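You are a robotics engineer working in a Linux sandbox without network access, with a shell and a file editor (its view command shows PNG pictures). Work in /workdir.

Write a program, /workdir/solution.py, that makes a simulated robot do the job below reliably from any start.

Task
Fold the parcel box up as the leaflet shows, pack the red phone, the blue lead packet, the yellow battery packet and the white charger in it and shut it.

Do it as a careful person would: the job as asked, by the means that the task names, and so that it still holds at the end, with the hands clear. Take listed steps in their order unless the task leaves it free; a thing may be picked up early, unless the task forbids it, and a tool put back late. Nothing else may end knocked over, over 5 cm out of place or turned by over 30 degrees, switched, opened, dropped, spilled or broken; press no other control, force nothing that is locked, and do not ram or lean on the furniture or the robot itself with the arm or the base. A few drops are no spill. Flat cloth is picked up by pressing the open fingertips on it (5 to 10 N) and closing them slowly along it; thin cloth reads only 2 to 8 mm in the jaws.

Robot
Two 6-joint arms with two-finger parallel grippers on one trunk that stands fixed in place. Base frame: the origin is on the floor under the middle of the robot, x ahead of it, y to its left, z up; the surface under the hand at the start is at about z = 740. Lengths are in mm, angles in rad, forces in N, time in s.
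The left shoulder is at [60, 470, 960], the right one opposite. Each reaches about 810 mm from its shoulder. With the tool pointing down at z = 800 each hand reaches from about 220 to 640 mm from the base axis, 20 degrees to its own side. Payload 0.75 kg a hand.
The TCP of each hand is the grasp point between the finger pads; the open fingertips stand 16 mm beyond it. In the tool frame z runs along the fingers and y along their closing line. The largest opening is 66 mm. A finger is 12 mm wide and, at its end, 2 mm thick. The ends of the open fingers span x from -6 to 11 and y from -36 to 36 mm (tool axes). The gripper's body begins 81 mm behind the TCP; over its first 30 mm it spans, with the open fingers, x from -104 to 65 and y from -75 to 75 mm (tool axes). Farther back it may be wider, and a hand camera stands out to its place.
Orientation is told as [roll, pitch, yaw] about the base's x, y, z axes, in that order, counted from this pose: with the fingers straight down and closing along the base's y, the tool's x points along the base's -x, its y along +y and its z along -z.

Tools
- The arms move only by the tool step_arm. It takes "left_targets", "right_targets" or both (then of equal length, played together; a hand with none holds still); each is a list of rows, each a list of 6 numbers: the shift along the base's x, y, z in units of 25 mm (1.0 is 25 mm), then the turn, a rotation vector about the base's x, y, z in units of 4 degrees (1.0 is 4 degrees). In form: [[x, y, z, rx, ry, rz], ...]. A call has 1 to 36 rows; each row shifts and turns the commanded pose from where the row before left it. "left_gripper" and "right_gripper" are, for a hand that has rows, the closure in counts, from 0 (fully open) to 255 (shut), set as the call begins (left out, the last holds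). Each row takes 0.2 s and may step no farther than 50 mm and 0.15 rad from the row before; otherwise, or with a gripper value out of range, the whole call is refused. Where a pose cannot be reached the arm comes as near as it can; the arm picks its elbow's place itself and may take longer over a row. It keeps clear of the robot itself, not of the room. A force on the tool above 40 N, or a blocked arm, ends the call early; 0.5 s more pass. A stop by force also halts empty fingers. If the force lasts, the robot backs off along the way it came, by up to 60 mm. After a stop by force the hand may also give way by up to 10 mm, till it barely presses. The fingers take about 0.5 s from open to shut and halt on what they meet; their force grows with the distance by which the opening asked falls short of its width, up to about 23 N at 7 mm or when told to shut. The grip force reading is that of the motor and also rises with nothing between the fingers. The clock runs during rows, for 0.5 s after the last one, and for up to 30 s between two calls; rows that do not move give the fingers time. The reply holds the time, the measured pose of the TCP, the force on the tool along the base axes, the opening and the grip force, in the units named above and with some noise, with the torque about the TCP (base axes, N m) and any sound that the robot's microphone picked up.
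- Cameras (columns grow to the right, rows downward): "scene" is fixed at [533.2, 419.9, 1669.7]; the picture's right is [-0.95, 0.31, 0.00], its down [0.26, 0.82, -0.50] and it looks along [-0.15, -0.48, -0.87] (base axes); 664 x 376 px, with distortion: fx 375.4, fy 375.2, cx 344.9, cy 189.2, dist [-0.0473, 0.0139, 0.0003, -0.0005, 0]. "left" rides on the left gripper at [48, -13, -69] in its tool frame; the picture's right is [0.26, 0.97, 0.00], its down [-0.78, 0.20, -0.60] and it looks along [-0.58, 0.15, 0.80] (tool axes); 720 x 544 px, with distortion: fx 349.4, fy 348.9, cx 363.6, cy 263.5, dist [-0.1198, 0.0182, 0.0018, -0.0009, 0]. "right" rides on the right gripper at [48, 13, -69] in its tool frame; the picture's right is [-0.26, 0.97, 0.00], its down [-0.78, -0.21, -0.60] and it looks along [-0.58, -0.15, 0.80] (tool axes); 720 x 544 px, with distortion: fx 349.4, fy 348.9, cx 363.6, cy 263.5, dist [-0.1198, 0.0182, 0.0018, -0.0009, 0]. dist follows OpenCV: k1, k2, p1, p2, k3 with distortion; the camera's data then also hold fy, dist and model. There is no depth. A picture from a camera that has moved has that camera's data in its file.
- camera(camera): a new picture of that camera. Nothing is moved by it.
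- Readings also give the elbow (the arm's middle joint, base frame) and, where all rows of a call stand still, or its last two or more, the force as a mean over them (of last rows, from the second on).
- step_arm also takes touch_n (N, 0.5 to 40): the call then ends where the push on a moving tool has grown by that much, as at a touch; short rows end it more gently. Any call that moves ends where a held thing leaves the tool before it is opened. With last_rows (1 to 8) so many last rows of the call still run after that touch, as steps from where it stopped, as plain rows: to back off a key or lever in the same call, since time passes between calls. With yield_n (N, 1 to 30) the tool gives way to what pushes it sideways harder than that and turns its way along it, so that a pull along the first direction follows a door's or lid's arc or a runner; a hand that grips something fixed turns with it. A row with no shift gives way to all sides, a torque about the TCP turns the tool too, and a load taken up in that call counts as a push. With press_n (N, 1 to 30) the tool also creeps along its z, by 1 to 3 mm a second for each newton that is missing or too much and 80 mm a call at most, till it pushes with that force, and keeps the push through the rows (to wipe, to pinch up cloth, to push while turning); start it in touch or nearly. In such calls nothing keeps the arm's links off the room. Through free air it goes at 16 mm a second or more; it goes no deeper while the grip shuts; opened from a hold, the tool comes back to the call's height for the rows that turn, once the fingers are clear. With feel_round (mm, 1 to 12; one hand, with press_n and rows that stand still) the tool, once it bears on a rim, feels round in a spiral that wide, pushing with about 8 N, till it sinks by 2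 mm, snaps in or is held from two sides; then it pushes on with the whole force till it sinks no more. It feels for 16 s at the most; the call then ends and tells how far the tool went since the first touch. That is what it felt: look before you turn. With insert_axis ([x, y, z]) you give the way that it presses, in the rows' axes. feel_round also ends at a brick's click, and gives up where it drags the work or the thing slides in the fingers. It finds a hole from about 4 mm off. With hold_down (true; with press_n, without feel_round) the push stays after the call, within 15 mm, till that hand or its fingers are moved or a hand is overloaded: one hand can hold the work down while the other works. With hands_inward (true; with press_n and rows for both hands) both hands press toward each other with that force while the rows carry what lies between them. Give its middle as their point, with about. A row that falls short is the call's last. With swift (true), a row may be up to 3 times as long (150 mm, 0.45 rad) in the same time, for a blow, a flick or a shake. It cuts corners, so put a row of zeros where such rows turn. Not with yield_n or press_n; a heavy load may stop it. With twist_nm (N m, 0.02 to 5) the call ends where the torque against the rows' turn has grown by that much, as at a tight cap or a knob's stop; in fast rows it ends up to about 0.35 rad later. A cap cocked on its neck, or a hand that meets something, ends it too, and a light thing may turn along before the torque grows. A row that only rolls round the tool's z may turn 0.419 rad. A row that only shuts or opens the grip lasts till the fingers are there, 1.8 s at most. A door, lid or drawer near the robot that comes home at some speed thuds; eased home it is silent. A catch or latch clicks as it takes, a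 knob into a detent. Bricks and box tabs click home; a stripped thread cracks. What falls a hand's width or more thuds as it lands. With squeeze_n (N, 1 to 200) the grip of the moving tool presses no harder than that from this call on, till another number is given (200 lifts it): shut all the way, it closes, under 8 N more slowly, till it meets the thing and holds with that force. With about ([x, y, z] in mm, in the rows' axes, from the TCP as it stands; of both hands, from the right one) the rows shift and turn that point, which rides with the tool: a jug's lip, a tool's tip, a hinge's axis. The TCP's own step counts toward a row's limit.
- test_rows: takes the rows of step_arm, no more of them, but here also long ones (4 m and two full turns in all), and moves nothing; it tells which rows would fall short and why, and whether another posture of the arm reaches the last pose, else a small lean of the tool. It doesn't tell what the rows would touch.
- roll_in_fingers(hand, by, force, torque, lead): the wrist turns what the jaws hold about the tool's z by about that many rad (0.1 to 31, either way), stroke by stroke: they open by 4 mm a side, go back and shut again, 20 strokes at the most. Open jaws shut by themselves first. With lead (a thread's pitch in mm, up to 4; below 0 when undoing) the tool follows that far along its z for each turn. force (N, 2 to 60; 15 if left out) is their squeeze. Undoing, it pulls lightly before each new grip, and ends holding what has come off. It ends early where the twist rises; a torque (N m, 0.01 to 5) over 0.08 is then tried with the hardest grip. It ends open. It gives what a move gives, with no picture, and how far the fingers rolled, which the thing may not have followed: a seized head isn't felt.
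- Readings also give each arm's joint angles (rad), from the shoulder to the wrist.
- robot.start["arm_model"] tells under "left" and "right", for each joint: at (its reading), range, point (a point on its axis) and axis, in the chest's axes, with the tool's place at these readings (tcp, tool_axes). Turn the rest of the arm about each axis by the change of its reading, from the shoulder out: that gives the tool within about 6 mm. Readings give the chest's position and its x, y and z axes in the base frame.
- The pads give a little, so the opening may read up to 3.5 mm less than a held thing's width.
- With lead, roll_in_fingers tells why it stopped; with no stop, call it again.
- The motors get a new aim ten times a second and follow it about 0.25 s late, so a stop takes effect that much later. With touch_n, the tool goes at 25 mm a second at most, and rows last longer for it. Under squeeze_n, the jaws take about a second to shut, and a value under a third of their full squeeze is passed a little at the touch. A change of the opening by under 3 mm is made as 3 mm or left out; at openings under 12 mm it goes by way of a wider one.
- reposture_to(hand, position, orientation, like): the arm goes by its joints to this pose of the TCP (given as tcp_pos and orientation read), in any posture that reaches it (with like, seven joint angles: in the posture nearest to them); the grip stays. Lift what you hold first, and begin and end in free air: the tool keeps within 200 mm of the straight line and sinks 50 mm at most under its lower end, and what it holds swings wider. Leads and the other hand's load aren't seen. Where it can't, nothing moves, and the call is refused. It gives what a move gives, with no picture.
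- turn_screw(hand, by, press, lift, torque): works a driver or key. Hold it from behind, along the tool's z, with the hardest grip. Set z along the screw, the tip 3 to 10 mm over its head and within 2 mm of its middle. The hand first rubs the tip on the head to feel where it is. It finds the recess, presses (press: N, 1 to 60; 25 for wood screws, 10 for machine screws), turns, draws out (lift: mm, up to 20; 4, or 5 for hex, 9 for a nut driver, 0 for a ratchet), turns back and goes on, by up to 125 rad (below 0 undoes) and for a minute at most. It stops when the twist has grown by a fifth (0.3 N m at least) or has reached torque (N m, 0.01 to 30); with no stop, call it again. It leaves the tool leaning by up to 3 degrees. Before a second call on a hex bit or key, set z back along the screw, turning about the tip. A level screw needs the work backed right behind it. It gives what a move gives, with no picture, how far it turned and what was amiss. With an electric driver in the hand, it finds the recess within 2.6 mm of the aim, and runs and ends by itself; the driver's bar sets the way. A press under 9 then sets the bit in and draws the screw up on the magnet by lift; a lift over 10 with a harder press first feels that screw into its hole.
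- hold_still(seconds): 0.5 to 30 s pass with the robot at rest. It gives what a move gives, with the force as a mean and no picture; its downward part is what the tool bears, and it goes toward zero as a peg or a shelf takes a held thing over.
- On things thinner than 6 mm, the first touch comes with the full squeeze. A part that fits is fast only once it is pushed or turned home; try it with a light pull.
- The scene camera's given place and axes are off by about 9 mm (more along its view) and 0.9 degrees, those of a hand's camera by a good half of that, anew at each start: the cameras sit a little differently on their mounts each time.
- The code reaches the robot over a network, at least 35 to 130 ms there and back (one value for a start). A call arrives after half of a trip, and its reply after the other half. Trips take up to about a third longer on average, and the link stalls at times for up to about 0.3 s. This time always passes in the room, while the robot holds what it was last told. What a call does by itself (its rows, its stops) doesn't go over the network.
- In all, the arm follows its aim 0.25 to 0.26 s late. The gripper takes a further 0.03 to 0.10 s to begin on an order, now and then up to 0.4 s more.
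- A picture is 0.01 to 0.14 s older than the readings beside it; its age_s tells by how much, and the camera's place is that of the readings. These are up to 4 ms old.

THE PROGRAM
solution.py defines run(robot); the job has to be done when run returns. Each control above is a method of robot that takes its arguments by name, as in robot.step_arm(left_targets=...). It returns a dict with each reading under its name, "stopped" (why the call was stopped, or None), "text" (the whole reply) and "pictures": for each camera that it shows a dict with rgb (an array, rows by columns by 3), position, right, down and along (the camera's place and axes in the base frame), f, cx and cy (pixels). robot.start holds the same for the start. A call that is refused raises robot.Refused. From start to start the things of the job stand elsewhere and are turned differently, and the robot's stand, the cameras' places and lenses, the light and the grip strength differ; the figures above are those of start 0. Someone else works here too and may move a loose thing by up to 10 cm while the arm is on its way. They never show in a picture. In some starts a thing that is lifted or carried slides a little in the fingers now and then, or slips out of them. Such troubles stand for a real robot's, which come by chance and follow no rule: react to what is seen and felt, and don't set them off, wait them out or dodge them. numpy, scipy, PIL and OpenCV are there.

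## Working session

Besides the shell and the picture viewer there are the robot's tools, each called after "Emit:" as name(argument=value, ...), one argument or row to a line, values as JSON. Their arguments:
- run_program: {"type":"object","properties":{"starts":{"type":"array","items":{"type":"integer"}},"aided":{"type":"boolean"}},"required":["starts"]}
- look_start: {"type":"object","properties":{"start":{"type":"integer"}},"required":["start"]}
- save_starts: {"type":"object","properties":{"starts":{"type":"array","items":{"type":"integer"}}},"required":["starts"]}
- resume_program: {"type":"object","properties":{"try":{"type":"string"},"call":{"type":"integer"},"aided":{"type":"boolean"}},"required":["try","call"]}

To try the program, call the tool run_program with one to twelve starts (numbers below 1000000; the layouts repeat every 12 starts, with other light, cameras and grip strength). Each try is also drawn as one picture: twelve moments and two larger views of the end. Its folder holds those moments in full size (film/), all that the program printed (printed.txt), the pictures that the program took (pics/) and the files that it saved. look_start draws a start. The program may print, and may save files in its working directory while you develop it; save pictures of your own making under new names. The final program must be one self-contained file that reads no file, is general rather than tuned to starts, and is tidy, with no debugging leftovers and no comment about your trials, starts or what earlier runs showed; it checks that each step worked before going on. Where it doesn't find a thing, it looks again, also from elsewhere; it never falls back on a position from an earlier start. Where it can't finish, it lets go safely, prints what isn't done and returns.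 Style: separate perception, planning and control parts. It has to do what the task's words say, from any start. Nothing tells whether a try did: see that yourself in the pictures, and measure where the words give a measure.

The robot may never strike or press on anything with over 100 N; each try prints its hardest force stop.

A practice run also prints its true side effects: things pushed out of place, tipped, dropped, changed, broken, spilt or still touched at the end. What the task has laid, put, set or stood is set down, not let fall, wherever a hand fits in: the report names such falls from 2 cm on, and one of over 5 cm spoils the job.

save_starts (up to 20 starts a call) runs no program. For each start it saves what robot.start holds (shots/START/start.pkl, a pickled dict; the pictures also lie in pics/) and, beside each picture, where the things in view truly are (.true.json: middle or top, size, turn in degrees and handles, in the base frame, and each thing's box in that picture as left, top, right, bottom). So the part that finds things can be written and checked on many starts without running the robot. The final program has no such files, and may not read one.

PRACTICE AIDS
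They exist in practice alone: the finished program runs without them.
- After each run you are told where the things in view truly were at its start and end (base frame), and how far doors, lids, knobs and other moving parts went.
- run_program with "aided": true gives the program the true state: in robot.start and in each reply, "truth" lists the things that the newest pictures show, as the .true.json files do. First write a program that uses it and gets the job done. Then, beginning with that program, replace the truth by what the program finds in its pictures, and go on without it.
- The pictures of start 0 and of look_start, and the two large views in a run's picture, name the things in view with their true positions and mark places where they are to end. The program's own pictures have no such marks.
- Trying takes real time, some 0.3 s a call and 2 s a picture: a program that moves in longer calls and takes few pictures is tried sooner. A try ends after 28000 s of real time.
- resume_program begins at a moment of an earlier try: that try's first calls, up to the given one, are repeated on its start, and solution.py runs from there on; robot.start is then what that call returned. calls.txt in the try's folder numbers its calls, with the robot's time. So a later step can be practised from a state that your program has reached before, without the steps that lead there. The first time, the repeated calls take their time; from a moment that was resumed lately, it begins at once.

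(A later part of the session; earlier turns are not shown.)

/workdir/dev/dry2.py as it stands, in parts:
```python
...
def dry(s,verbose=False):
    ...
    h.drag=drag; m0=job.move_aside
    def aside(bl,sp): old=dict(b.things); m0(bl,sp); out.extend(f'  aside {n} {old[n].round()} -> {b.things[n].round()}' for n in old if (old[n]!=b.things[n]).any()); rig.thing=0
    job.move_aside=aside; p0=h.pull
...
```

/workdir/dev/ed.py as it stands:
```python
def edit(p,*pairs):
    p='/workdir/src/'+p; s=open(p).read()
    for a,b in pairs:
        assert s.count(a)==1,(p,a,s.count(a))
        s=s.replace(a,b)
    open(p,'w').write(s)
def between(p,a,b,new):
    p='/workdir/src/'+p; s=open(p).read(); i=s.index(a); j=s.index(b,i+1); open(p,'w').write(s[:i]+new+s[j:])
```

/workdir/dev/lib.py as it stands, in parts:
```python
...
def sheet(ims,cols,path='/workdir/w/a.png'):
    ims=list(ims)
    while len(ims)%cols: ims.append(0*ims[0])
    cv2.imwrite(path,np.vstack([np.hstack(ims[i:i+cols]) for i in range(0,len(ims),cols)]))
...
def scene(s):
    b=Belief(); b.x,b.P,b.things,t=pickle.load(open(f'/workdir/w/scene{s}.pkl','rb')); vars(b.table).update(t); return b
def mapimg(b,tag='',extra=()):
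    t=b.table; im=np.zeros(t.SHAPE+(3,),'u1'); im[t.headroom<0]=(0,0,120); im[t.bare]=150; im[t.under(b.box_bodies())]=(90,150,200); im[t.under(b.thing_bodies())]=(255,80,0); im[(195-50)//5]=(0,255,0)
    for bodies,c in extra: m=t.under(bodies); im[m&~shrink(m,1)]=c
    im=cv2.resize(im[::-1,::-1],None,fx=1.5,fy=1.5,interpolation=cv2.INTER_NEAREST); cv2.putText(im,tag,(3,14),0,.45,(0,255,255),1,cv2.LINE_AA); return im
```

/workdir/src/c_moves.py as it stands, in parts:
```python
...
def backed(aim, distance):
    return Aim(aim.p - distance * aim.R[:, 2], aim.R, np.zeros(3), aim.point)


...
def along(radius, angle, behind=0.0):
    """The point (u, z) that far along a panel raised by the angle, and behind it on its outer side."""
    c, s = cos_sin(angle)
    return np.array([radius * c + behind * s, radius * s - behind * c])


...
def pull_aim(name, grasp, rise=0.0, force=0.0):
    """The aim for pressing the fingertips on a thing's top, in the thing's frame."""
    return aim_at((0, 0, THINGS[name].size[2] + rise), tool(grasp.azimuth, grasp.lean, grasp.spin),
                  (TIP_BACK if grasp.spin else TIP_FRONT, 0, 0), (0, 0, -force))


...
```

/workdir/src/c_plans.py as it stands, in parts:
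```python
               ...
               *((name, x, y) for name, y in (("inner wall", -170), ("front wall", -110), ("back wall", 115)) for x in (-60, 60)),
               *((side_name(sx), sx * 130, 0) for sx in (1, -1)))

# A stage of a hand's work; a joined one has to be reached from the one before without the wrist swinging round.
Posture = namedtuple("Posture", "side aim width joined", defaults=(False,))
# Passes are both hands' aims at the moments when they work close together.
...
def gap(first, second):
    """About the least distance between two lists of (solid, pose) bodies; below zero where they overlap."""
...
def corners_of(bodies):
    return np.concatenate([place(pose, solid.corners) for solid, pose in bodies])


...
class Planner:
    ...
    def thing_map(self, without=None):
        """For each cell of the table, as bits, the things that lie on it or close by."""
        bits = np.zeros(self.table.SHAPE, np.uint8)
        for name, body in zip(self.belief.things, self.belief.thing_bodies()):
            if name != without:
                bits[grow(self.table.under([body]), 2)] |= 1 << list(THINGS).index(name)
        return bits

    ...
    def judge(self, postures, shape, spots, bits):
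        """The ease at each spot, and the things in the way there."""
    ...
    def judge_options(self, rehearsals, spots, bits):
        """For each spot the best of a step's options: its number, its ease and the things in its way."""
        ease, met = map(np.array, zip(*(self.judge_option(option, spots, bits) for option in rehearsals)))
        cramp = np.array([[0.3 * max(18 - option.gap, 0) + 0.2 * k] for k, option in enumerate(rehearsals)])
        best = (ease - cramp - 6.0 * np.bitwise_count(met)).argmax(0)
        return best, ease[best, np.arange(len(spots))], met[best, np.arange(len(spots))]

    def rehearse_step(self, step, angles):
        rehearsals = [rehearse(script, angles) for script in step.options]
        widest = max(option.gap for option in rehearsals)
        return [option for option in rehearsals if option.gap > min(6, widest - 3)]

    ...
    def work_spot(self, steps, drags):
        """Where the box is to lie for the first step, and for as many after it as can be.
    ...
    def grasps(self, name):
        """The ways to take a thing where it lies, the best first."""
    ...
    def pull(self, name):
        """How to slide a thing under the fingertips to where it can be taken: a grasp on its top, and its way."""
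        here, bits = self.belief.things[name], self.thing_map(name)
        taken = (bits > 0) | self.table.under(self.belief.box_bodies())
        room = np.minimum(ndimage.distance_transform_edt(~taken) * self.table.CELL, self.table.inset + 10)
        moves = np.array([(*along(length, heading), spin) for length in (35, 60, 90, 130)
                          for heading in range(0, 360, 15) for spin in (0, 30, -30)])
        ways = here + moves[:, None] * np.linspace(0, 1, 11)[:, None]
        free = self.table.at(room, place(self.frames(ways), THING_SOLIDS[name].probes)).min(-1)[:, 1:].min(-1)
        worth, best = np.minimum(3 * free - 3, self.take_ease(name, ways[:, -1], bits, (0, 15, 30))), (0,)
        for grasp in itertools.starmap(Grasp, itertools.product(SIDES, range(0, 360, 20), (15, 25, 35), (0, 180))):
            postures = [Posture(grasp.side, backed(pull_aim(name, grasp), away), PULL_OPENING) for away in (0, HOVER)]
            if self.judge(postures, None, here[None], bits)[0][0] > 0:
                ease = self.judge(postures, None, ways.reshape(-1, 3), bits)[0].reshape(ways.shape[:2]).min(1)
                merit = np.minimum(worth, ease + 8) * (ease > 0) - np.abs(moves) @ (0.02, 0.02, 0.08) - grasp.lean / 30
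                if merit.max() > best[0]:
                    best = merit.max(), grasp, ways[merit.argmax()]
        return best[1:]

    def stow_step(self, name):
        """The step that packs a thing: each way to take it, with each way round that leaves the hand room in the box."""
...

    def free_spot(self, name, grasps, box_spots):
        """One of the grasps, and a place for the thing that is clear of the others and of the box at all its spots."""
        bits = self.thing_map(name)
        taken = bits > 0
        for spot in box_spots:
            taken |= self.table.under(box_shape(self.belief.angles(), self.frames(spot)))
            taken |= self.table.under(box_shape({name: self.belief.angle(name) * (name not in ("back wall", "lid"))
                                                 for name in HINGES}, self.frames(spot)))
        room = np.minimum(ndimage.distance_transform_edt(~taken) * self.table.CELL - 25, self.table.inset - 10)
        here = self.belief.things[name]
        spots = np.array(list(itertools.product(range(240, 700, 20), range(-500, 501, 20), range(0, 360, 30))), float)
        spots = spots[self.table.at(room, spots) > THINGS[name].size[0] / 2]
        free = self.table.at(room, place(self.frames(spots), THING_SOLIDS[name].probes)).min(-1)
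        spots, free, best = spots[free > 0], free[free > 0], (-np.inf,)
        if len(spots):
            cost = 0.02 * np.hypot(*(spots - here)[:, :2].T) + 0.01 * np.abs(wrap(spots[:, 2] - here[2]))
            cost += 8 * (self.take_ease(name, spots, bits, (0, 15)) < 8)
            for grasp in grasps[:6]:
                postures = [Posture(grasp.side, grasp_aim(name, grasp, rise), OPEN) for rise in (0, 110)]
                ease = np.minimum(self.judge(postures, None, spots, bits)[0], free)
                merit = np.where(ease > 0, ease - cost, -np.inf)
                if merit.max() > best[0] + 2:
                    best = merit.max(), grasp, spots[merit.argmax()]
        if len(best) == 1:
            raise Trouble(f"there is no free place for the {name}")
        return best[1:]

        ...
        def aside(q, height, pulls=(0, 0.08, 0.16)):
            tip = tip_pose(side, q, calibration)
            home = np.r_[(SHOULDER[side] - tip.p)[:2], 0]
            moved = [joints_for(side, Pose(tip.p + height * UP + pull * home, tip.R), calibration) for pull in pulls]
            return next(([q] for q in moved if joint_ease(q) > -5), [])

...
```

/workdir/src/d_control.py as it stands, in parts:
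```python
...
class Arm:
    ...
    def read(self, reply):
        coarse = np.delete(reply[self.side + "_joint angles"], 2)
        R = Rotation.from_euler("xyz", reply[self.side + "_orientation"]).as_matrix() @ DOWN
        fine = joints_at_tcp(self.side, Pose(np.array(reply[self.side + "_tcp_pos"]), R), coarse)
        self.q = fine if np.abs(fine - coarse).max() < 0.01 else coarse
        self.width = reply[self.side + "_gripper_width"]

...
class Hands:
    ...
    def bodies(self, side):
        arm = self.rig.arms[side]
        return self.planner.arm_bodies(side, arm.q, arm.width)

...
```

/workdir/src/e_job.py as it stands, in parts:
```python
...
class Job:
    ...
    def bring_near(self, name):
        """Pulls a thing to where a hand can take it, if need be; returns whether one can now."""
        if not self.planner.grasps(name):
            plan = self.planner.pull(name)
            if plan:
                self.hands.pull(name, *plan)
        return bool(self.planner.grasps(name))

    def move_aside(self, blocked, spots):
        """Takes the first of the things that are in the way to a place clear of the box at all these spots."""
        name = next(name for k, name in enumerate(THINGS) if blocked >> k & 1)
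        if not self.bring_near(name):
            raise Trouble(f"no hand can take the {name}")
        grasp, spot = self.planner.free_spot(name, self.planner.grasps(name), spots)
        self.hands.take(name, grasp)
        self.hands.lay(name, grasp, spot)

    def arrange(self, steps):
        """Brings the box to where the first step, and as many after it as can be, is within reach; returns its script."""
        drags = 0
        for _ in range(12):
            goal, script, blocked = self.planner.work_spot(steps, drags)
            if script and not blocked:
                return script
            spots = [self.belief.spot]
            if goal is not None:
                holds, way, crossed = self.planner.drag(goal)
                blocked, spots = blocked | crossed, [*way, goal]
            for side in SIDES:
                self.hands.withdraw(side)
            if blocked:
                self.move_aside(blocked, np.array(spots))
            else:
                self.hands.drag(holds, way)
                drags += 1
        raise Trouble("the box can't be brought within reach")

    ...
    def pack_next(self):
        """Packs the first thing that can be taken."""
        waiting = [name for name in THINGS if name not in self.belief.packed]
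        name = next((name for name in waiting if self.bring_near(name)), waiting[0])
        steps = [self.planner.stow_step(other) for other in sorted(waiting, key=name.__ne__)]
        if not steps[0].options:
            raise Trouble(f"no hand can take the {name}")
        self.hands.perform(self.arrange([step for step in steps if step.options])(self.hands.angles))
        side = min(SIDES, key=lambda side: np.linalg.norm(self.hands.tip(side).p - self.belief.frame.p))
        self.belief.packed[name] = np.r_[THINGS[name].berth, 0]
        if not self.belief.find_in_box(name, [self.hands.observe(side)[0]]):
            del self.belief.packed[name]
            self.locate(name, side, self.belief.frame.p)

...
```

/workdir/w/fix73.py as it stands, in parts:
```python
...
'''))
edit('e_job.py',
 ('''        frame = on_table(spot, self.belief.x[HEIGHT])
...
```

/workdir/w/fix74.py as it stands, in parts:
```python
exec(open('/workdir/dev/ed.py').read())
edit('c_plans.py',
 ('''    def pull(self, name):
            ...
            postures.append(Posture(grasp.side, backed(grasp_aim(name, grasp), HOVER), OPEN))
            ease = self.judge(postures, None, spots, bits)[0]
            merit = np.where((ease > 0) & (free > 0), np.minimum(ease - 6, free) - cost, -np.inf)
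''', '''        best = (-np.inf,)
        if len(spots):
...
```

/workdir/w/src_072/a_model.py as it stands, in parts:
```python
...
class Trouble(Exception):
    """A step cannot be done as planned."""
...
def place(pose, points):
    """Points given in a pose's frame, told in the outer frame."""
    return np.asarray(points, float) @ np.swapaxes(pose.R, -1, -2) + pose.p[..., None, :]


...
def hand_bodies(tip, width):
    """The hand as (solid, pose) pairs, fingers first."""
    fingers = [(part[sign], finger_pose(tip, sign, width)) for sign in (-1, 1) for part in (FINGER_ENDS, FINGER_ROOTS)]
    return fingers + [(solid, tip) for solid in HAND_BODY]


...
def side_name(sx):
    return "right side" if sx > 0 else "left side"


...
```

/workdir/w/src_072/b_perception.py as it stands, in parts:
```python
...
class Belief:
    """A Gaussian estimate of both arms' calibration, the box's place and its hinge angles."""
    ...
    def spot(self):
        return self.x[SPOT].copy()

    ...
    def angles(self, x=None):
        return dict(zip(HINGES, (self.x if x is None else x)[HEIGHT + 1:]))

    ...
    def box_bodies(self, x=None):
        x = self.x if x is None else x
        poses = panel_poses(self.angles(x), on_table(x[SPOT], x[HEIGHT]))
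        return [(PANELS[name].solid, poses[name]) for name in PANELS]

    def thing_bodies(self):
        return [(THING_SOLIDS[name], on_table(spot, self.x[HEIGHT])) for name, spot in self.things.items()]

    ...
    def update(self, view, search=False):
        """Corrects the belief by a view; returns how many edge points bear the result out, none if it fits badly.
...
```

```bash
cd /workdir; cat > w/t76.py <<'EOF'
exec(open('/workdir/dev/lib.py').read())
ims=[mapimg(scene(s),str(s)) for s in range(12)]
sheet(ims,4); print(ims[0].shape)
EOF
python w/t76.py; grep -n "class Table" -A75 src/b_perception.py
```

```text
(255, 480, 3)
186:class TableMap:
187-    """Where the bare table top has been seen, and what has to be taken to stand elsewhere."""
188-
189-    CELL, LOW, SHAPE = 5.0, np.array([50.0, -800.0]), (170, 320)
190-
191-    def __init__(self):
192-        self.height = TABLE
193-        self.bare = self.inset = None
194-        self.headroom = np.full(self.SHAPE, 100.0)
195-
196-    def cells(self):
197-        xy = self.LOW + self.CELL * np.stack(np.indices(self.SHAPE), -1)
198-        return np.concatenate([xy, np.full(self.SHAPE + (1,), self.height)], -1)
199-
200-    def index(self, points):
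201-        return np.clip(np.rint((points[..., :2] - self.LOW) / self.CELL), 0, np.array(self.SHAPE) - 1).astype(int)
202-
203-    def at(self, grid, points):
204-        index = self.index(points)
205-        return grid[index[..., 0], index[..., 1]]
206-
207-    def lies_behind(self, eye, rays):
208-        if self.bare is None:
209-            return np.ones(rays.shape[:-1], bool)
210-        reach = (self.height - eye[2]) / np.minimum(rays[..., 2:], -1e-3)
211-        return self.at(self.bare, eye + reach * rays)
212-
213-    def under(self, bodies):
214-        mask = np.zeros(self.SHAPE, np.uint8)
215-        for solid, pose in bodies:
216-            corners = (place(pose, solid.corners)[:, 1::-1] - self.LOW[::-1]) / self.CELL
217-            cv2.fillConvexPoly(mask, cv2.convexHull((corners * 8).astype(np.int32)), 1, shift=3)
218-        return mask > 0
219-
220-    def survey(self, sightings, blank, things, height):
221-        """Spreads out from the blank over all that is smooth and grey in the (view, camera) sightings."""
222-        self.height = height
223-        cells, known = self.cells(), self.under(blank)
224-        patches = []
225-        for view, camera in sightings:
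226-            uv, depth = view.project(camera, cells)
227-            seen = view.shows(uv) & (depth > 50) & (np.linalg.norm(cells - camera.p, axis=-1) < 800)
228-            labels = ndimage.label(plain_grey(view))[0]
229-            patches.append(seen * labels[tuple(np.rint(uv[..., ::-1] * seen[..., None]).astype(int).transpose(2, 0, 1))])
230-        bare = np.zeros(self.SHAPE, bool)
231-        seeds = grow(known, 3) & ~grow(known, 1)
232-        for _ in range(4):
233-            for patch in patches:
234-                hits, sizes = np.bincount(patch[seeds], minlength=patch.max() + 1), np.bincount(patch.ravel())
235-                bare |= (patch > 0) & ((hits > 15) & ((hits > 0.15 * sizes) | (hits > 60)))[patch]
236-            seeds |= shrink(bare, 1)
237-        filled = shrink(grow(bare | known | grow(self.under(things), 2), 3), 3)
238-        islands = ndimage.label(filled)[0]
239-        island = islands == np.bincount(islands[known]).argmax()
240-        hull = cv2.convexHull(np.argwhere(grow(shrink(island & bare, 6), 6))[:, ::-1].astype(np.int32))
241-        self.bare = island & (cv2.fillConvexPoly(np.zeros(self.SHAPE, np.uint8), hull, 1) > 0)
242-        self.inset = (ndimage.distance_transform_edt(self.bare) - ndimage.distance_transform_edt(~self.bare)) * self.CELL
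243-        blocked = ~self.bare & (np.cumsum(shrink(self.bare, 4), 0) > 0) | ~self.bare.any(0) & (cells[..., 0] > 350)
244-        self.headroom = (ndimage.distance_transform_edt(~blocked) - ndimage.distance_transform_edt(blocked)) * self.CELL
245-
246-    def clearance(self, points):
247-        """How far points are from what stands beyond the bare table, taken to be low at its rim and to rise."""
248-        beside, above = self.at(self.headroom, points), points[..., 2] - self.height
249-        return np.maximum(beside, np.maximum((above - 80 + 2 * np.minimum(beside, 0)) / 2.2, above - 300))
250-
251-
252-def plain_grey(view):
253-    light = cv2.GaussianBlur(view.light, (0, 0), 1.2)
254-    slope = np.hypot(*np.gradient(light))
255-    warm, green = (cv2.GaussianBlur(image, (0, 0), 2) for image in (view.warm, view.green))
256-    grey = (np.abs(warm - 0.005) < 0.045) & (np.abs(green) < 0.022) & ~view.hidden
257-    return shrink(grey & (slope < 0.018), 1)
258-
259-
260-def thing_colour(view, name):
261-    """+1 where a pixel has the thing's colour, -1 where it has not, 0 where it doesn't tell."""
```

View /workdir/w/a.png

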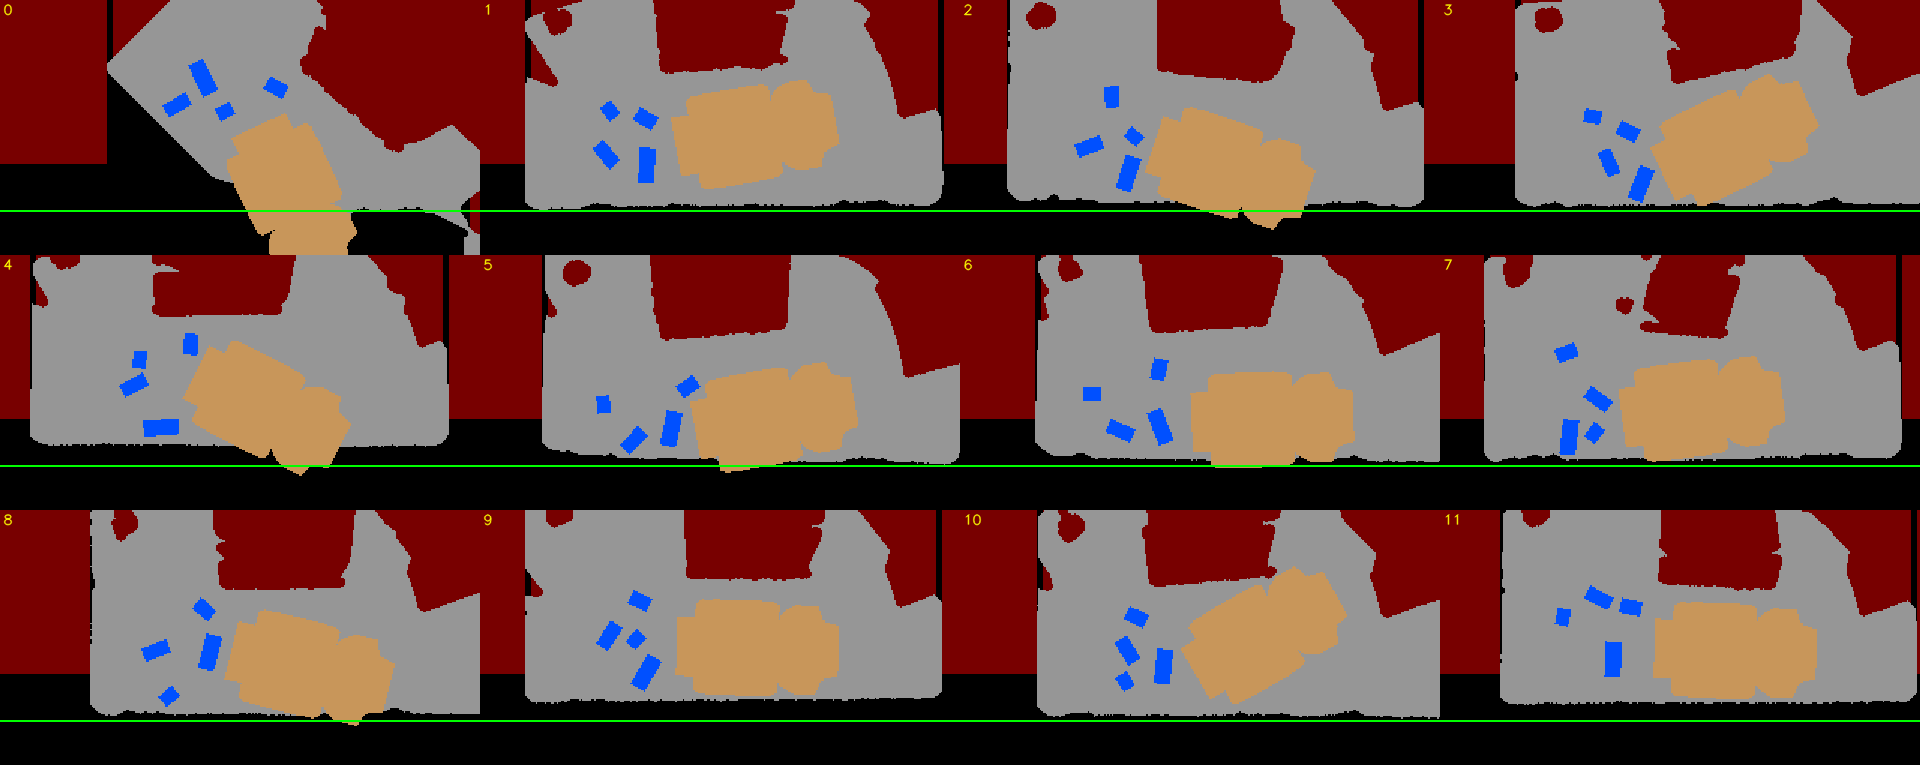

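```bash
cd /workdir; nproc; cat > w/fix75.py <<'EOF'
exec(open('/workdir/dev/ed.py').read())
edit('c_plans.py',
 ("room = np.minimum(ndimage.distance_transform_edt(~taken) * self.table.CELL - 25, self.table.inset - 10)", "room = np.minimum(ndimage.distance_transform_edt(~taken) * self.table.CELL - 14, self.table.inset - 8)"),
 ("cost += 8 * (self.take_ease", "cost += 4 * (self.take_ease"),
 ('''                ease = np.minimum(self.judge(postures, None, spots, bits)[0], free)
                merit = np.where(ease > 0, ease - cost, -np.inf)
''', '''                ease = self.judge(postures, None, spots, bits)[0]
                merit = np.where(ease > 0, np.minimum(ease, free - 10) - cost, -np.inf)
'''))
EOF
python w/fix75.py
cat > dev/mc.py <<'EOF'
"""dry runs with things moved at random: python dev/mc.py seed layout..."""
import sys
args=sys.argv[1:]; src=open('/workdir/dev/dry2.py').read().split("if __name__")[0]; exec(src)
scene0=scene
seed=int(args[0])
for k,s in enumerate(args[1:]):
    rng=np.random.default_rng(seed*1000+k)
    b=scene0(int(s))
    for n in b.things: b.things[n]=b.things[n]+rng.normal(0,2,3)
    b.x[SPOT]+=rng.normal(0,[2,2,.5])
    for _ in range(200):
        n=list(b.things)[rng.integers(4)]; old=b.things[n]
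        d=np.r_[along(rng.uniform(30,100),rng.uniform(0,360)),rng.uniform(-25,25)]
        b.things[n]=old+d; bodies=dict(zip(b.things,b.thing_bodies()))
        if gap([bodies[n]],[v for m,v in bodies.items() if m!=n]+b.box_bodies())>6 and b.table.at(b.table.inset,place(bodies[n][1],bodies[n][0].corners)).min()>5: break
        b.things[n]=old
    print('seed',seed,k,'moved',n,d.round())
    state=pickle.dumps((b.x,b.P,b.things,vars(b.table)))
    def scene(s):
        b=Belief(); b.x,b.P,b.things,t=pickle.loads(state); vars(b.table).update(t); return b
    dry(int(s))
EOF
(OMP_NUM_THREADS=1 python dev/dry2.py 0 8 5 2 > w/dry_0.txt 2>&1 &  OMP_NUM_THREADS=1 python dev/mc.py 1 0 0 0 0 0 > w/mc_1.txt 2>&1 & wait);  cat w/dry_0.txt w/mc_1.txt | grep -v '^  drag' | cut -c1-200
```

```text
2
== 0 [ 300. -148.  115.] calls 366 rows 4246 pics 92 t48
  pull red phone ('left', 200, 35, 0) [638. 121. 116.] -> [608. 104.  86.]
  aside red phone [638. 121. 116.] -> [640. 260.  30.]
  aside blue lead packet [549. 208.  30.] -> [540. 240.  90.]
  aside yellow battery packet [ 607. -122.  151.] -> [ 300. -480.    0.]
  aside white charger [527.  48.  28.] -> [680. 380. 120.]
== 8 [ 385. -166.  166.] calls 355 rows 4008 pics 90 t51
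  aside red phone [424.  98.  76.] -> [600. 360.  60.]
  aside blue lead packet [431. 278.  22.] -> [300. 420.   0.]
  pull yellow battery packet ('left', 140, 15, 180) [567. 117. 138.] -> [507. 117. 138.]
  aside yellow battery packet [567. 117. 138.] -> [440. 400.  90.]
  aside white charger [278. 235.  38.] -> [660. 220. 270.]
== 5 [ 349. -114.  190.] calls 340 rows 3713 pics 89 t51
  aside yellow battery packet [460. 106.  34.] -> [480. 180.  60.]
  aside red phone [319. 161.  78.] -> [520. 300.  90.]
  aside yellow battery packet [480. 180.  60.] -> [540. 420.  60.]
== 2 [356. -37. 162.] calls 352 rows 3937 pics 92 t50
  aside red phone [319. 237.  72.] -> [360. 500.  90.]
  aside yellow battery packet [575. 292.  94.] -> [600. 320.  60.]
  aside white charger [442. 218. 138.] -> [520. 420. 150.]
seed 1 0 moved yellow battery packet [ 61.   7. -10.]
== 0 [ 302. -151.  115.] calls 366 rows 4390 pics 92 t42
  pull red phone ('left', 200, 25, 180) [638. 120. 119.] -> [603. 120.  89.]
  aside red phone [638. 120. 119.] -> [660. 300.  90.]
  aside blue lead packet [553. 208.  27.] -> [620. 220.  90.]
  aside white charger [530.  50.  25.] -> [520. 240.  90.]
  pull yellow battery packet ('right', 240, 35, 180) [ 668. -115.  139.] -> [ 608. -115.  139.]
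seed 1 1 moved white charger [ 47. -29. -22.]
== 0 [ 300. -148.  116.] calls 376 rows 4472 pics 93 t58
  pull red phone ('left', 200, 35, 0) [640. 121. 113.] -> [515.  88. 113.]
  aside red phone [640. 121. 113.] -> [660. 300.  90.]
  aside blue lead packet [552. 205.  29.] -> [620. 220.  90.]
  aside yellow battery packet [ 607. -123.  150.] -> [ 300. -480.    0.]
  pull white charger ('left', 300, 35, 0) [575.  19.  10.] -> [515.  19.  10.]
  aside white charger [575.  19.  10.] -> [520. 240.  90.]
seed 1 2 moved yellow battery packet [ 12. -28. -18.]
== 0 [ 299. -151.  115.] calls 359 rows 4121 pics 92 t46
  pull red phone ('left', 200, 35, 0) [638. 118. 118.] -> [605. 109.  88.]
  aside red phone [638. 118. 118.] -> [640. 260.  30.]
  aside blue lead packet [549. 206.  32.] -> [540. 240.  90.]
  aside white charger [526.  46.  29.] -> [680. 380. 120.]
  pull yellow battery packet ('right', 220, 25, 0) [ 621. -152.  135.] -> [ 588. -143.  135.]
seed 1 3 moved red phone [37. -7. 11.]
== 0 [ 298. -144.  115.] calls 248 rows 2790 pics 60 t39
  aside blue lead packet [548. 208.  33.] -> [600. 240.  30.]
  aside yellow battery packet [ 610. -121.  152.] -> [ 300. -480.    0.]
  aside white charger [528.  49.  27.] -> [680. 340.  90.]
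FAIL pack the things: no hand can take the red phone
seed 1 4 moved yellow battery packet [83. -2. 14.]
== 0 [ 301. -149.  115.] calls 278 rows 3091 pics 67 t36
  pull red phone ('left', 200, 35, 0) [638. 121. 116.] -> [604. 112.  86.]
  aside red phone [638. 121. 116.] -> [660. 280.  60.]
  aside blue lead packet [549. 210.  33.] -> [560. 240.  60.]
  aside white charger [525.  48.  25.] -> [660. 160.  60.]
  aside white charger [660. 160.  60.] -> [660. 280.  60.]
FAIL pack the things: no hand can take the yellow battery packet
```

```bash
cd /workdir; grep -H "TROUBLE" runs/072_*/log.txt runs/063_*/log.txt | cut -c6-150; sed -n 150,235p src/a_model.py | grep -n "HAND_BODY" -B3 -A14; python - <<'EOF'
exec(open('/workdir/dev/lib.py').read())
for lean in (35,45,55):
    for spin in (0,180):
        g=Grasp('left',0,lean,spin); a=pull_aim('yellow battery packet',g)
        print(lean,spin,corners_of(hand_bodies(a,PULL_OPENING))[:,2].min().round(1),[round(float(corners_of([b])[:,2].min())) for b in hand_bodies(a,PULL_OPENING)])
EOF
```

```text
072_start12/log.txt:#23 TROUBLE the red phone has been moved
072_start12/log.txt:#367 TROUBLE no hand can take the red phone
072_start14/log.txt:#30 TROUBLE the fingers missed the yellow battery packet
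072_start14/log.txt:#43 TROUBLE the yellow battery packet has been moved
072_start15/log.txt:#294 TROUBLE the fingers missed the blue lead packet
072_start15/log.txt:#300 TROUBLE the blue lead packet has been moved
072_start16/log.txt:#243 TROUBLE stopped in row 2 (right hand): the force on the tool passed its limit at 46 N
072_start17/log.txt:#279 TROUBLE stopped in row 5 (right hand): the force on the tool passed its limit at 40 N
072_start20/log.txt:#30 TROUBLE the fingers missed the blue lead packet
072_start20/log.txt:#37 TROUBLE the blue lead packet has been moved
072_start20/log.txt:#274 TROUBLE stopped in row 11 (left hand): the force on the tool passed its limit at 40 N
072_start20/log.txt:#304 TROUBLE the left arm is held up
072_start20/log.txt:#321 TROUBLE the left arm is held up
072_start20/log.txt:#337 TROUBLE the left arm is held up
072_start20/log.txt:#362 TROUBLE the left arm is held up
072_start20/log.txt:#380 TROUBLE the left arm is held up
072_start21/log.txt:#237 TROUBLE stopped in row 2 (left hand): the force on the tool passed its limit at 40 N
072_start22/log.txt:#153 TROUBLE the fingers missed the yellow battery packet
072_start22/log.txt:#337 TROUBLE the yellow battery packet has been moved
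063_start0/log.txt:#350 TROUBLE the left arm is held up
063_start0/log.txt:#389 TROUBLE the left arm is held up
063_start0/log.txt:#407 TROUBLE the left arm is held up
063_start0/log.txt:#431 TROUBLE the left arm is held up
063_start1/log.txt:#427 TROUBLE the right arm is held up
063_start11/log.txt:#24 TROUBLE stopped in row 9 (left hand): the force on the tool passed its limit at 40 N
063_start11/log.txt:#245 TROUBLE stopped in row 5 (right hand): the force on the tool passed its limit at 40 N
063_start11/log.txt:#316 TROUBLE the fingers missed the yellow battery packet
063_start11/log.txt:#329 TROUBLE the yellow battery packet has been moved
063_start3/log.txt:#263 TROUBLE stopped in row 12 (left hand): the force on the tool passed its limit at 40 N
063_start8/log.txt:#319 TROUBLE stopped in row 7 (left hand): the held thing left the tool
063_start8/log.txt:#515 TROUBLE stopped in row 8 (left hand): the force on the tool passed its limit at 40 N
063_start8/log.txt:#567 TROUBLE the box can't be made out
063_start8/log.txt:#578 TROUBLE the right arm is held up
063_start8/log.txt:#590 TROUBLE the right arm is held up
52-TIP_BACK, TIP_FRONT, TIP_MIDDLE = -1.7, 8.0, 3.1
53-# Cross sections of a finger: depth behind the tip, x from, x to, y from, y to (y from its pad outward).
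54-FINGER_SECTIONS = ((0, TIP_BACK, TIP_FRONT, 0, 3), (40, -16.5, 16.1, 4.2, 20.4), (88, -30, 36, 5, 38))
55:HAND_BODY = [block((-30, -75, -122), (30, 75, -88)), block((-105, -21, -148), (-30, 21, -100)),
56-             block((30, -28, -107), (62, 28, -85)), block((-30, -30, -216), (30, 30, -122))]
57-DECK = block((-200, -610, 770), (195, 610, 833), 200)
58-
59-
60-def finger(sign, sections, spacing=8.0):
61-    return Solid([(x, sign * y, -depth) for depth, *span in sections for x in span[:2] for y in span[2:]], spacing)
62-
63-
64-FINGER_ENDS = {sign: finger(sign, FINGER_SECTIONS[:2], 3.0) for sign in (-1, 1)}
65-FINGER_ROOTS = {sign: finger(sign, FINGER_SECTIONS[1:]) for sign in (-1, 1)}
66-
67-
68-def finger_pose(tip, sign, width):
69-    return Pose(tip.p + tip.R[:, 1] * sign * width / 2, tip.R)
--
72-def hand_bodies(tip, width):
73-    """The hand as (solid, pose) pairs, fingers first."""
74-    fingers = [(part[sign], finger_pose(tip, sign, width)) for sign in (-1, 1) for part in (FINGER_ENDS, FINGER_ROOTS)]
75:    return fingers + [(solid, tip) for solid in HAND_BODY]
76-
77-
78-# ---- the box (flat, in the box frame) ----
79-
80-CARD = 2.6
81-SIDE_X, SIDE_LENGTH, EAR_Y = 101.5, 55.1, 78.3
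82-FRONT_Y, TOP_Y, INNER_Y, INNER_EDGE = -81.7, -136.7, -143.3, -196.2
83-BACK_Y, LID_Y, FLAP_Y, FLAP_EDGE = 81.6, 136.8, 290.5, 339.0
84-WING_X, WING_LENGTH = 98.0, 47.5
85-
86-Panel = namedtuple("Panel", "parent hinge axis solid")
35 0 16.0 [16, 44, 16, 44, 75, 120, 55, 103]
35 180 16.0 [16, 40, 16, 40, 72, 39, 104, 100]
45 0 16.0 [16, 39, 16, 39, 63, 114, 38, 87]
45 180 13.7 [16, 34, 16, 34, 58, 14, 99, 82]
55 0 16.0 [16, 32, 16, 32, 48, 104, 21, 68]
55 180 -11.3 [16, 27, 16, 27, 43, -11, 91, 63]
```

```bash
cd /workdir; cat > w/fix76.py <<'EOF'
exec(open('/workdir/dev/ed.py').read())
edit('c_plans.py',
 ('''        for grasp in itertools.starmap(Grasp, itertools.product(SIDES, range(0, 360, 20), (15, 25, 35), (0, 180))):
            postures = [Posture(grasp.side, backed(pull_aim(name, grasp), away), PULL_OPENING) for away in (0, HOVER)]
''', '''        for side, azimuth, slant in itertools.product(SIDES, range(0, 360, 20), PULL_SLANTS):
            grasp = Grasp(side, azimuth, *slant)
            postures = [Posture(side, backed(pull_aim(name, grasp), away), PULL_OPENING) for away in (0, HOVER)]
'''),
 ("- np.abs(moves) @ (0.02, 0.02, 0.08) - grasp.lean / 30", "- np.abs(moves) @ (0.02, 0.02, 0.08) - (grasp.lean / 30) ** 3"),
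 ('''               *((side_name(sx), sx * 130, 0) for sx in (1, -1)))
''', '''               *((side_name(sx), sx * 130, 0) for sx in (1, -1)))
# The leans and spins with which a hand that presses on a thing stays clear of the table.
PULL_SLANTS = (*itertools.product((15, 25, 35), (0, 180)), (45, 0), (55, 0))
'''))
EOF
python w/fix76.py; cat dev/exp.py; cat dev/build.py;  (OMP_NUM_THREADS=1 python dev/mc.py 2 0 0 0 0 0 0 > w/mc_2.txt 2>&1 &  OMP_NUM_THREADS=1 python dev/mc.py 1 0 0 0 0 0 0 > w/mc_1.txt 2>&1 & wait);  cat w/mc_1.txt w/mc_2.txt | grep -v '^  drag\|aside' | cut -c1-200
```

```text
"""builds a dev program with temporary source edits: exp(args,(file,old,new),...)"""
import subprocess
def exp(args,*edits):
    saved={}
    try:
        for f,a,b in edits:
            p='/workdir/'+f; s=open(p).read(); saved.setdefault(p,s); assert s.count(a)==1,(f,a); open(p,'w').write(s.replace(a,b))
        subprocess.run(['python','/workdir/dev/build.py','dev',args],check=True)
    finally:
        for p,s in saved.items(): open(p,'w').write(s)
"""build.py final | build.py dev 'resume=(run,task),stop=N,fix=False'"""
import glob,sys
src=''.join(open(f).read() for f in sorted(glob.glob('/workdir/src/*.py')))
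if sys.argv[1]=='final': open('/workdir/solution.py','w').write(src)
else:
    src+='\n'+open('/workdir/dev/hook.py').read()
    open('/workdir/solution.py','w').write(f"import sys,types\nSRC={src!r}\ndef run(robot):\n    m=sys.modules['prog']=types.ModuleType('prog'); import linecache; linecache.cache['prog']=(0,None,SRC.splitlines(True),'prog'); exec(compile(SRC,'prog','exec'),m.__dict__); m.dev_run(robot,{' '.join(sys.argv[2:])})\n")
seed 1 0 moved yellow battery packet [ 61.   7. -10.]
== 0 [ 302. -151.  115.] calls 366 rows 4374 pics 92 t38
  pull red phone ('left', 200, 25, 180) [638. 120. 119.] -> [603. 120.  89.]
  pull yellow battery packet ('right', 240, 55, 0) [ 668. -115.  139.] -> [ 608. -115.  139.]
seed 1 1 moved white charger [ 47. -29. -22.]
== 0 [ 300. -148.  116.] calls 376 rows 4472 pics 93 t40
  pull red phone ('left', 200, 35, 0) [640. 121. 113.] -> [515.  88. 113.]
  pull white charger ('left', 300, 35, 0) [575.  19.  10.] -> [515.  19.  10.]
seed 1 2 moved yellow battery packet [ 12. -28. -18.]
== 0 [ 299. -151.  115.] calls 359 rows 4121 pics 92 t39
  pull red phone ('left', 200, 35, 0) [638. 118. 118.] -> [605. 109.  88.]
  pull yellow battery packet ('right', 220, 25, 0) [ 621. -152.  135.] -> [ 588. -143.  135.]
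seed 1 3 moved red phone [37. -7. 11.]
== 0 [ 298. -144.  115.] calls 359 rows 4123 pics 92 t39
  pull red phone ('left', 200, 45, 0) [673. 114. 123.] -> [583. 114.  93.]
seed 1 4 moved yellow battery packet [83. -2. 14.]
== 0 [ 301. -149.  115.] calls 262 rows 2947 pics 64 t38
  pull red phone ('left', 200, 35, 0) [638. 121. 116.] -> [604. 112.  86.]
  pull yellow battery packet ('right', 200, 55, 0) [ 690. -124.  165.] -> [ 560. -124.  165.]
FAIL pack the things: no hand can drag the box
seed 1 5 moved blue lead packet [80. 29. 18.]
== 0 [ 299. -151.  114.] calls 356 rows 4154 pics 91 t41
  pull red phone ('left', 200, 35, 0) [637. 121. 114.] -> [602. 121.  84.]
seed 2 0 moved white charger [-51.   2. -17.]
== 0 [ 303. -149.  115.] calls 366 rows 4236 pics 92 t41
  pull red phone ('left', 200, 35, 0) [641. 123. 115.] -> [583. 108.  85.]
seed 2 1 moved yellow battery packet [ -7. -63.  17.]
== 0 [ 303. -148.  115.] calls 400 rows 4555 pics 99 t47
  pull red phone ('left', 200, 35, 0) [639. 119. 119.] -> [605. 110.  89.]
  pull yellow battery packet ('right', 160, 25, 0) [ 597. -186.  166.] -> [ 554. -144.  166.]
seed 2 2 moved red phone [13. 34. 17.]
== 0 [ 304. -147.  115.] calls 355 rows 4158 pics 90 t46
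  pull red phone ('left', 180, 35, 0) [652. 153. 133.] -> [621. 170. 103.]
seed 2 3 moved red phone [-27.  15. -10.]
== 0 [ 302. -150.  115.] calls 264 rows 3016 pics 63 t43
FAIL pack the things: no hand can drag the box
seed 2 4 moved white charger [-21. -64. -10.]
== 0 [ 300. -149.  116.] calls 391 rows 4616 pics 97 t54
  pull red phone ('left', 220, 35, 0) [639. 123. 117.] -> [513.  89. 117.]
seed 2 5 moved red phone [ 41. -14.  15.]
== 0 [ 303. -150.  115.] calls 357 rows 4162 pics 91 t37
  pull red phone ('left', 200, 45, 0) [682. 109. 132.] -> [595. 132. 102.]
```

```bash
cd /workdir; grep -A12 "seed 1 4" w/mc_1.txt | cut -c1-200;  grep -A10 "seed 2 3" w/mc_2.txt | cut -c1-200
python - <<'EOF'
s=open('/workdir/dev/mc.py').read()
s=s.replace("for k,s in enumerate(args[1:]):\n","for k,s in enumerate(args[1:]):\n    if ':' in s: s,k=s.split(':'); k=int(k)\n").replace("    dry(int(s))","    job=dry(int(s))")
open('/workdir/dev/mc.py','w').write(s)
EOF
cat > w/t77.py <<'EOF'
import sys
sys.argv=['x']+sys.argv[1:]
exec(open('/workdir/dev/mc.py').read())
b,p=job.belief,job.planner
print(b.spot,b.things,b.packed)
for n in b.things:
    st=p.stow_step(n); print(n,[tuple(g) for g in p.grasps(n)],len(st.options))
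    if st.options:
        r=p.rehearse_step(st,b.angles()); print(p.judge_options(r,b.spot[None],p.thing_map())); print(p.work_spot([st],0))
cv2.imwrite(f'/workdir/w/m{sys.argv[1]}.png',mapimg(b))
EOF
(OMP_NUM_THREADS=1 python w/t77.py 1 0:4 > w/o1.txt 2>&1 & OMP_NUM_THREADS=1 python w/t77.py 2 0:3 > w/o2.txt 2>&1 & wait); tail -n 9 w/o1.txt w/o2.txt | cut -c1-400
```

```text
seed 1 4 moved yellow battery packet [83. -2. 14.]
== 0 [ 301. -149.  115.] calls 262 rows 2947 pics 64 t38
  pull red phone ('left', 200, 35, 0) [638. 121. 116.] -> [604. 112.  86.]
  aside red phone [638. 121. 116.] -> [660. 280.  60.]
  aside blue lead packet [549. 210.  33.] -> [560. 240.  60.]
  aside white charger [525.  48.  25.] -> [660. 160.  60.]
  drag l front wall60,-110 az225 l15 s0 + r left side-130,0 az225 l30 s0 -> [433.  -2. 172.]
  drag r base60,0 az180 l0 s0 -> [380. -55. 172.]
  drag l base0,0 az90 l15 s180 -> [416.  20. 172.]
  drag l base60,0 az0 l0 s0 -> [416. -25. 172.]
  drag r base0,0 az45 l0 s0 -> [392.   5. 172.]
  pull yellow battery packet ('right', 200, 55, 0) [ 690. -124.  165.] -> [ 560. -124.  165.]
  drag r back wall60,115 az90 l0 s0 -> [444. 102. 172.]
seed 2 3 moved red phone [-27.  15. -10.]
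== 0 [ 302. -150.  115.] calls 264 rows 3016 pics 63 t43
  aside red phone [610. 136. 107.] -> [660. 280.  60.]
  aside blue lead packet [553. 211.  30.] -> [560. 240.  60.]
  aside yellow battery packet [ 610. -121.  151.] -> [ 300. -480.    0.]
  aside white charger [525.  47.  28.] -> [660. 160.  60.]
  drag l front wall60,-110 az225 l15 s0 + r left side-130,0 az225 l30 s0 -> [433.  -2. 172.]
  drag r base60,0 az180 l0 s0 -> [380. -55. 172.]
  drag l base0,0 az90 l15 s180 -> [416.  20. 172.]
  drag l base60,0 az0 l0 s0 -> [416. -25. 172.]
  drag r base0,0 az45 l0 s0 -> [392.   5. 172.]
==> w/o1.txt <==
  drag l base60,0 az0 l0 s0 -> [416. -25. 172.]
  drag r base0,0 az45 l0 s0 -> [392.   5. 172.]
  pull yellow battery packet ('right', 200, 55, 0) [ 690. -124.  165.] -> [ 560. -124.  165.]
  drag r back wall60,115 az90 l0 s0 -> [444. 102. 172.]
FAIL pack the things: no hand can drag the box
[443.6 101.7 172.2] {'white charger': array([660., 160.,  60.])} {'red phone': array([49,  5,  0]), 'blue lead packet': array([ -3, -14,   0]), 'yellow battery packet': array([-52,  32,   0])}
white charger [('left', -90, 30, 0)] 1
(array([0]), array([-99.]), array([0], dtype=uint8))
(array([512., 185., 140.]), None, np.uint8(8))

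==> w/o2.txt <==
  drag l base0,0 az90 l15 s180 -> [416.  20. 172.]
  drag l base60,0 az0 l0 s0 -> [416. -25. 172.]
  drag r base0,0 az45 l0 s0 -> [392.   5. 172.]
  drag r back wall60,115 az90 l0 s0 -> [444. 102. 172.]
FAIL pack the things: no hand can drag the box
[443.6 101.7 172.1] {'white charger': array([660., 160.,  60.])} {'red phone': array([49,  5,  0]), 'blue lead packet': array([ -3, -14,   0]), 'yellow battery packet': array([-52,  32,   0])}
white charger [('left', -90, 30, 0)] 1
(array([0]), array([-99.]), array([0], dtype=uint8))
(array([512., 185., 140.]), None, np.uint8(8))
```

```bash
cd /workdir; cat > w/fix77.py <<'EOF'
exec(open('/workdir/dev/ed.py').read())
edit('c_plans.py',
 ('''    def free_spot(self, name, grasps, box_spots):
        """One of the grasps, and a place for the thing that is clear of the others and of the box at all its spots."""
        bits = self.thing_map(name)
''', '''    def free_spot(self, name, box_spots, handiness):
        """A grasp, and a place for the thing that is clear of the others and of the box at all its spots.

        Handiness is what it is worth, as ease, that an upright hand can take the thing from there."""
        bits = self.thing_map(name)
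'''),
 ("cost += 4 * (self.take_ease", "cost += handiness * (self.take_ease"),
 ("for grasp in grasps[:6]:", "for grasp in self.grasps(name)[:6]:"))
edit('e_job.py',
 ('''    def move_aside(self, blocked, spots):
        """Takes the first of the things that are in the way to a place clear of the box at all these spots."""
        name = next(name for k, name in enumerate(THINGS) if blocked >> k & 1)
        if not self.bring_near(name):
            raise Trouble(f"no hand can take the {name}")
        grasp, spot = self.planner.free_spot(name, self.planner.grasps(name), spots)
''', '''    def move_aside(self, name, spots, handiness=4):
        """Takes a thing to a place that is clear of the box at all these spots."""
        if not self.bring_near(name):
            raise Trouble(f"no hand can take the {name}")
        grasp, spot = self.planner.free_spot(name, spots, handiness)
'''),
 ("                self.move_aside(blocked, np.array(spots))\n", "                self.move_aside(next(name for k, name in enumerate(THINGS) if blocked >> k & 1), spots)\n"),
 ('''        """Packs the first thing that can be taken."""
''', '''        """Packs the first thing that can be taken; one that only a slanting hand reaches is first laid nearer."""
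'''),
 ('''        steps = [self.planner.stow_step(other)''', '''        if all(grasp.lean > 15 for grasp in self.planner.grasps(name)):
            self.move_aside(name, [self.belief.spot], 30)
        steps = [self.planner.stow_step(other)'''))
s=open('/workdir/dev/dry2.py').read().replace("def aside(bl,sp): old=dict(b.things); m0(bl,sp);","def aside(*a): old=dict(b.things); m0(*a);")
open('/workdir/dev/dry2.py','w').write(s)
EOF
python w/fix77.py; (OMP_NUM_THREADS=1 python dev/mc.py 2 0:3 0:6 0:7 0:8 0:9 0:10 0:11 0:12 > w/mc_2.txt 2>&1 &  OMP_NUM_THREADS=1 python dev/mc.py 1 0:4 0:0 0:6 0:7 0:8 0:9 0:10 0:11 > w/mc_1.txt 2>&1 & wait);  cat w/mc_1.txt w/mc_2.txt | grep -v '^  drag\|aside\|pull' | cut -c1-200; head -22 w/mc_1.txt
```

```text
seed 1 4 moved yellow battery packet [83. -2. 14.]
== 0 [ 301. -149.  115.] calls 367 rows 4121 pics 93 t36
seed 1 0 moved yellow battery packet [ 61.   7. -10.]
== 0 [ 302. -151.  115.] calls 376 rows 4447 pics 93 t41
seed 1 6 moved yellow battery packet [ 44. -38.   3.]
== 0 [ 297. -145.  115.] calls 368 rows 4133 pics 93 t39
seed 1 7 moved red phone [10. 72. 17.]
== 0 [ 302. -147.  116.] calls 356 rows 4159 pics 91 t38
seed 1 8 moved white charger [-14. -85.  11.]
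== 0 [ 299. -152.  116.] calls 370 rows 4349 pics 92 t46
seed 1 9 moved yellow battery packet [52.  4. -5.]
== 0 [ 300. -149.  115.] calls 382 rows 4319 pics 94 t43
seed 1 10 moved yellow battery packet [ 72.  34. -19.]
== 0 [ 301. -151.  115.] calls 254 rows 2963 pics 61 t31
FAIL pack the things: no hand can take the yellow battery packet
seed 1 11 moved white charger [27. 39.  0.]
== 0 [ 295. -146.  115.] calls 374 rows 4212 pics 93 t43
seed 2 3 moved red phone [-27.  15. -10.]
== 0 [ 302. -150.  115.] calls 369 rows 4156 pics 92 t39
seed 2 6 moved blue lead packet [36. 47.  9.]
== 0 [ 300. -148.  115.] calls 365 rows 4227 pics 92 t39
seed 2 7 moved yellow battery packet [-64.  54.   8.]
== 0 [ 299. -148.  116.] calls 375 rows 4262 pics 93 t51
seed 2 8 moved white charger [-57.  36. -22.]
== 0 [ 302. -153.  115.] calls 36 rows 382 pics 4 t14
FAIL fold up the right side: there is no free place for the white charger
seed 2 9 moved white charger [-27. -39.  -3.]
== 0 [ 299. -146.  115.] calls 365 rows 4240 pics 92 t40
seed 2 10 moved yellow battery packet [-63.  61.   5.]
== 0 [ 302. -151.  115.] calls 371 rows 4435 pics 92 t47
seed 2 11 moved red phone [ 18.  29. -15.]
== 0 [ 299. -151.  115.] calls 370 rows 4219 pics 93 t45
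seed 2 12 moved red phone [ 20.  25. -15.]
== 0 [ 299. -149.  114.] calls 372 rows 4315 pics 93 t42
seed 1 4 moved yellow battery packet [83. -2. 14.]
== 0 [ 301. -149.  115.] calls 367 rows 4121 pics 93 t36
  pull red phone ('left', 200, 35, 0) [638. 121. 116.] -> [604. 112.  86.]
  aside red phone [638. 121. 116.] -> [660. 280.  60.]
  aside blue lead packet [549. 210.  33.] -> [560. 240.  60.]
  aside white charger [525.  48.  25.] -> [660. 160.  60.]
  drag l front wall60,-110 az225 l15 s0 + r left side-130,0 az225 l30 s0 -> [433.  -2. 172.]
  drag r base60,0 az180 l0 s0 -> [380. -55. 172.]
  drag l base0,0 az90 l15 s180 -> [416.  20. 172.]
  drag l base60,0 az0 l0 s0 -> [416. -25. 172.]
  drag r base0,0 az45 l0 s0 -> [392.   5. 172.]
  pull yellow battery packet ('right', 200, 55, 0) [ 690. -124.  165.] -> [ 560. -124.  165.]
  aside white charger [660. 160.  60.] -> [620. 180.  60.]
  drag r back wall60,115 az90 l0 s0 -> [464. 110. 172.]
  drag r back wall60,115 az90 l0 s0 -> [428.  50. 172.]
seed 1 0 moved yellow battery packet [ 61.   7. -10.]
== 0 [ 302. -151.  115.] calls 376 rows 4447 pics 93 t41
  pull red phone ('left', 200, 25, 180) [638. 120. 119.] -> [603. 120.  89.]
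  aside red phone [638. 120. 119.] -> [660. 300.  90.]
  aside blue lead packet [553. 208.  27.] -> [620. 220.  90.]
  aside white charger [530.  50.  25.] -> [520. 240.  90.]
  drag l front wall60,-110 az225 l15 s0 + r left side-130,0 az225 l30 s0 -> [434.  -2. 172.]
```

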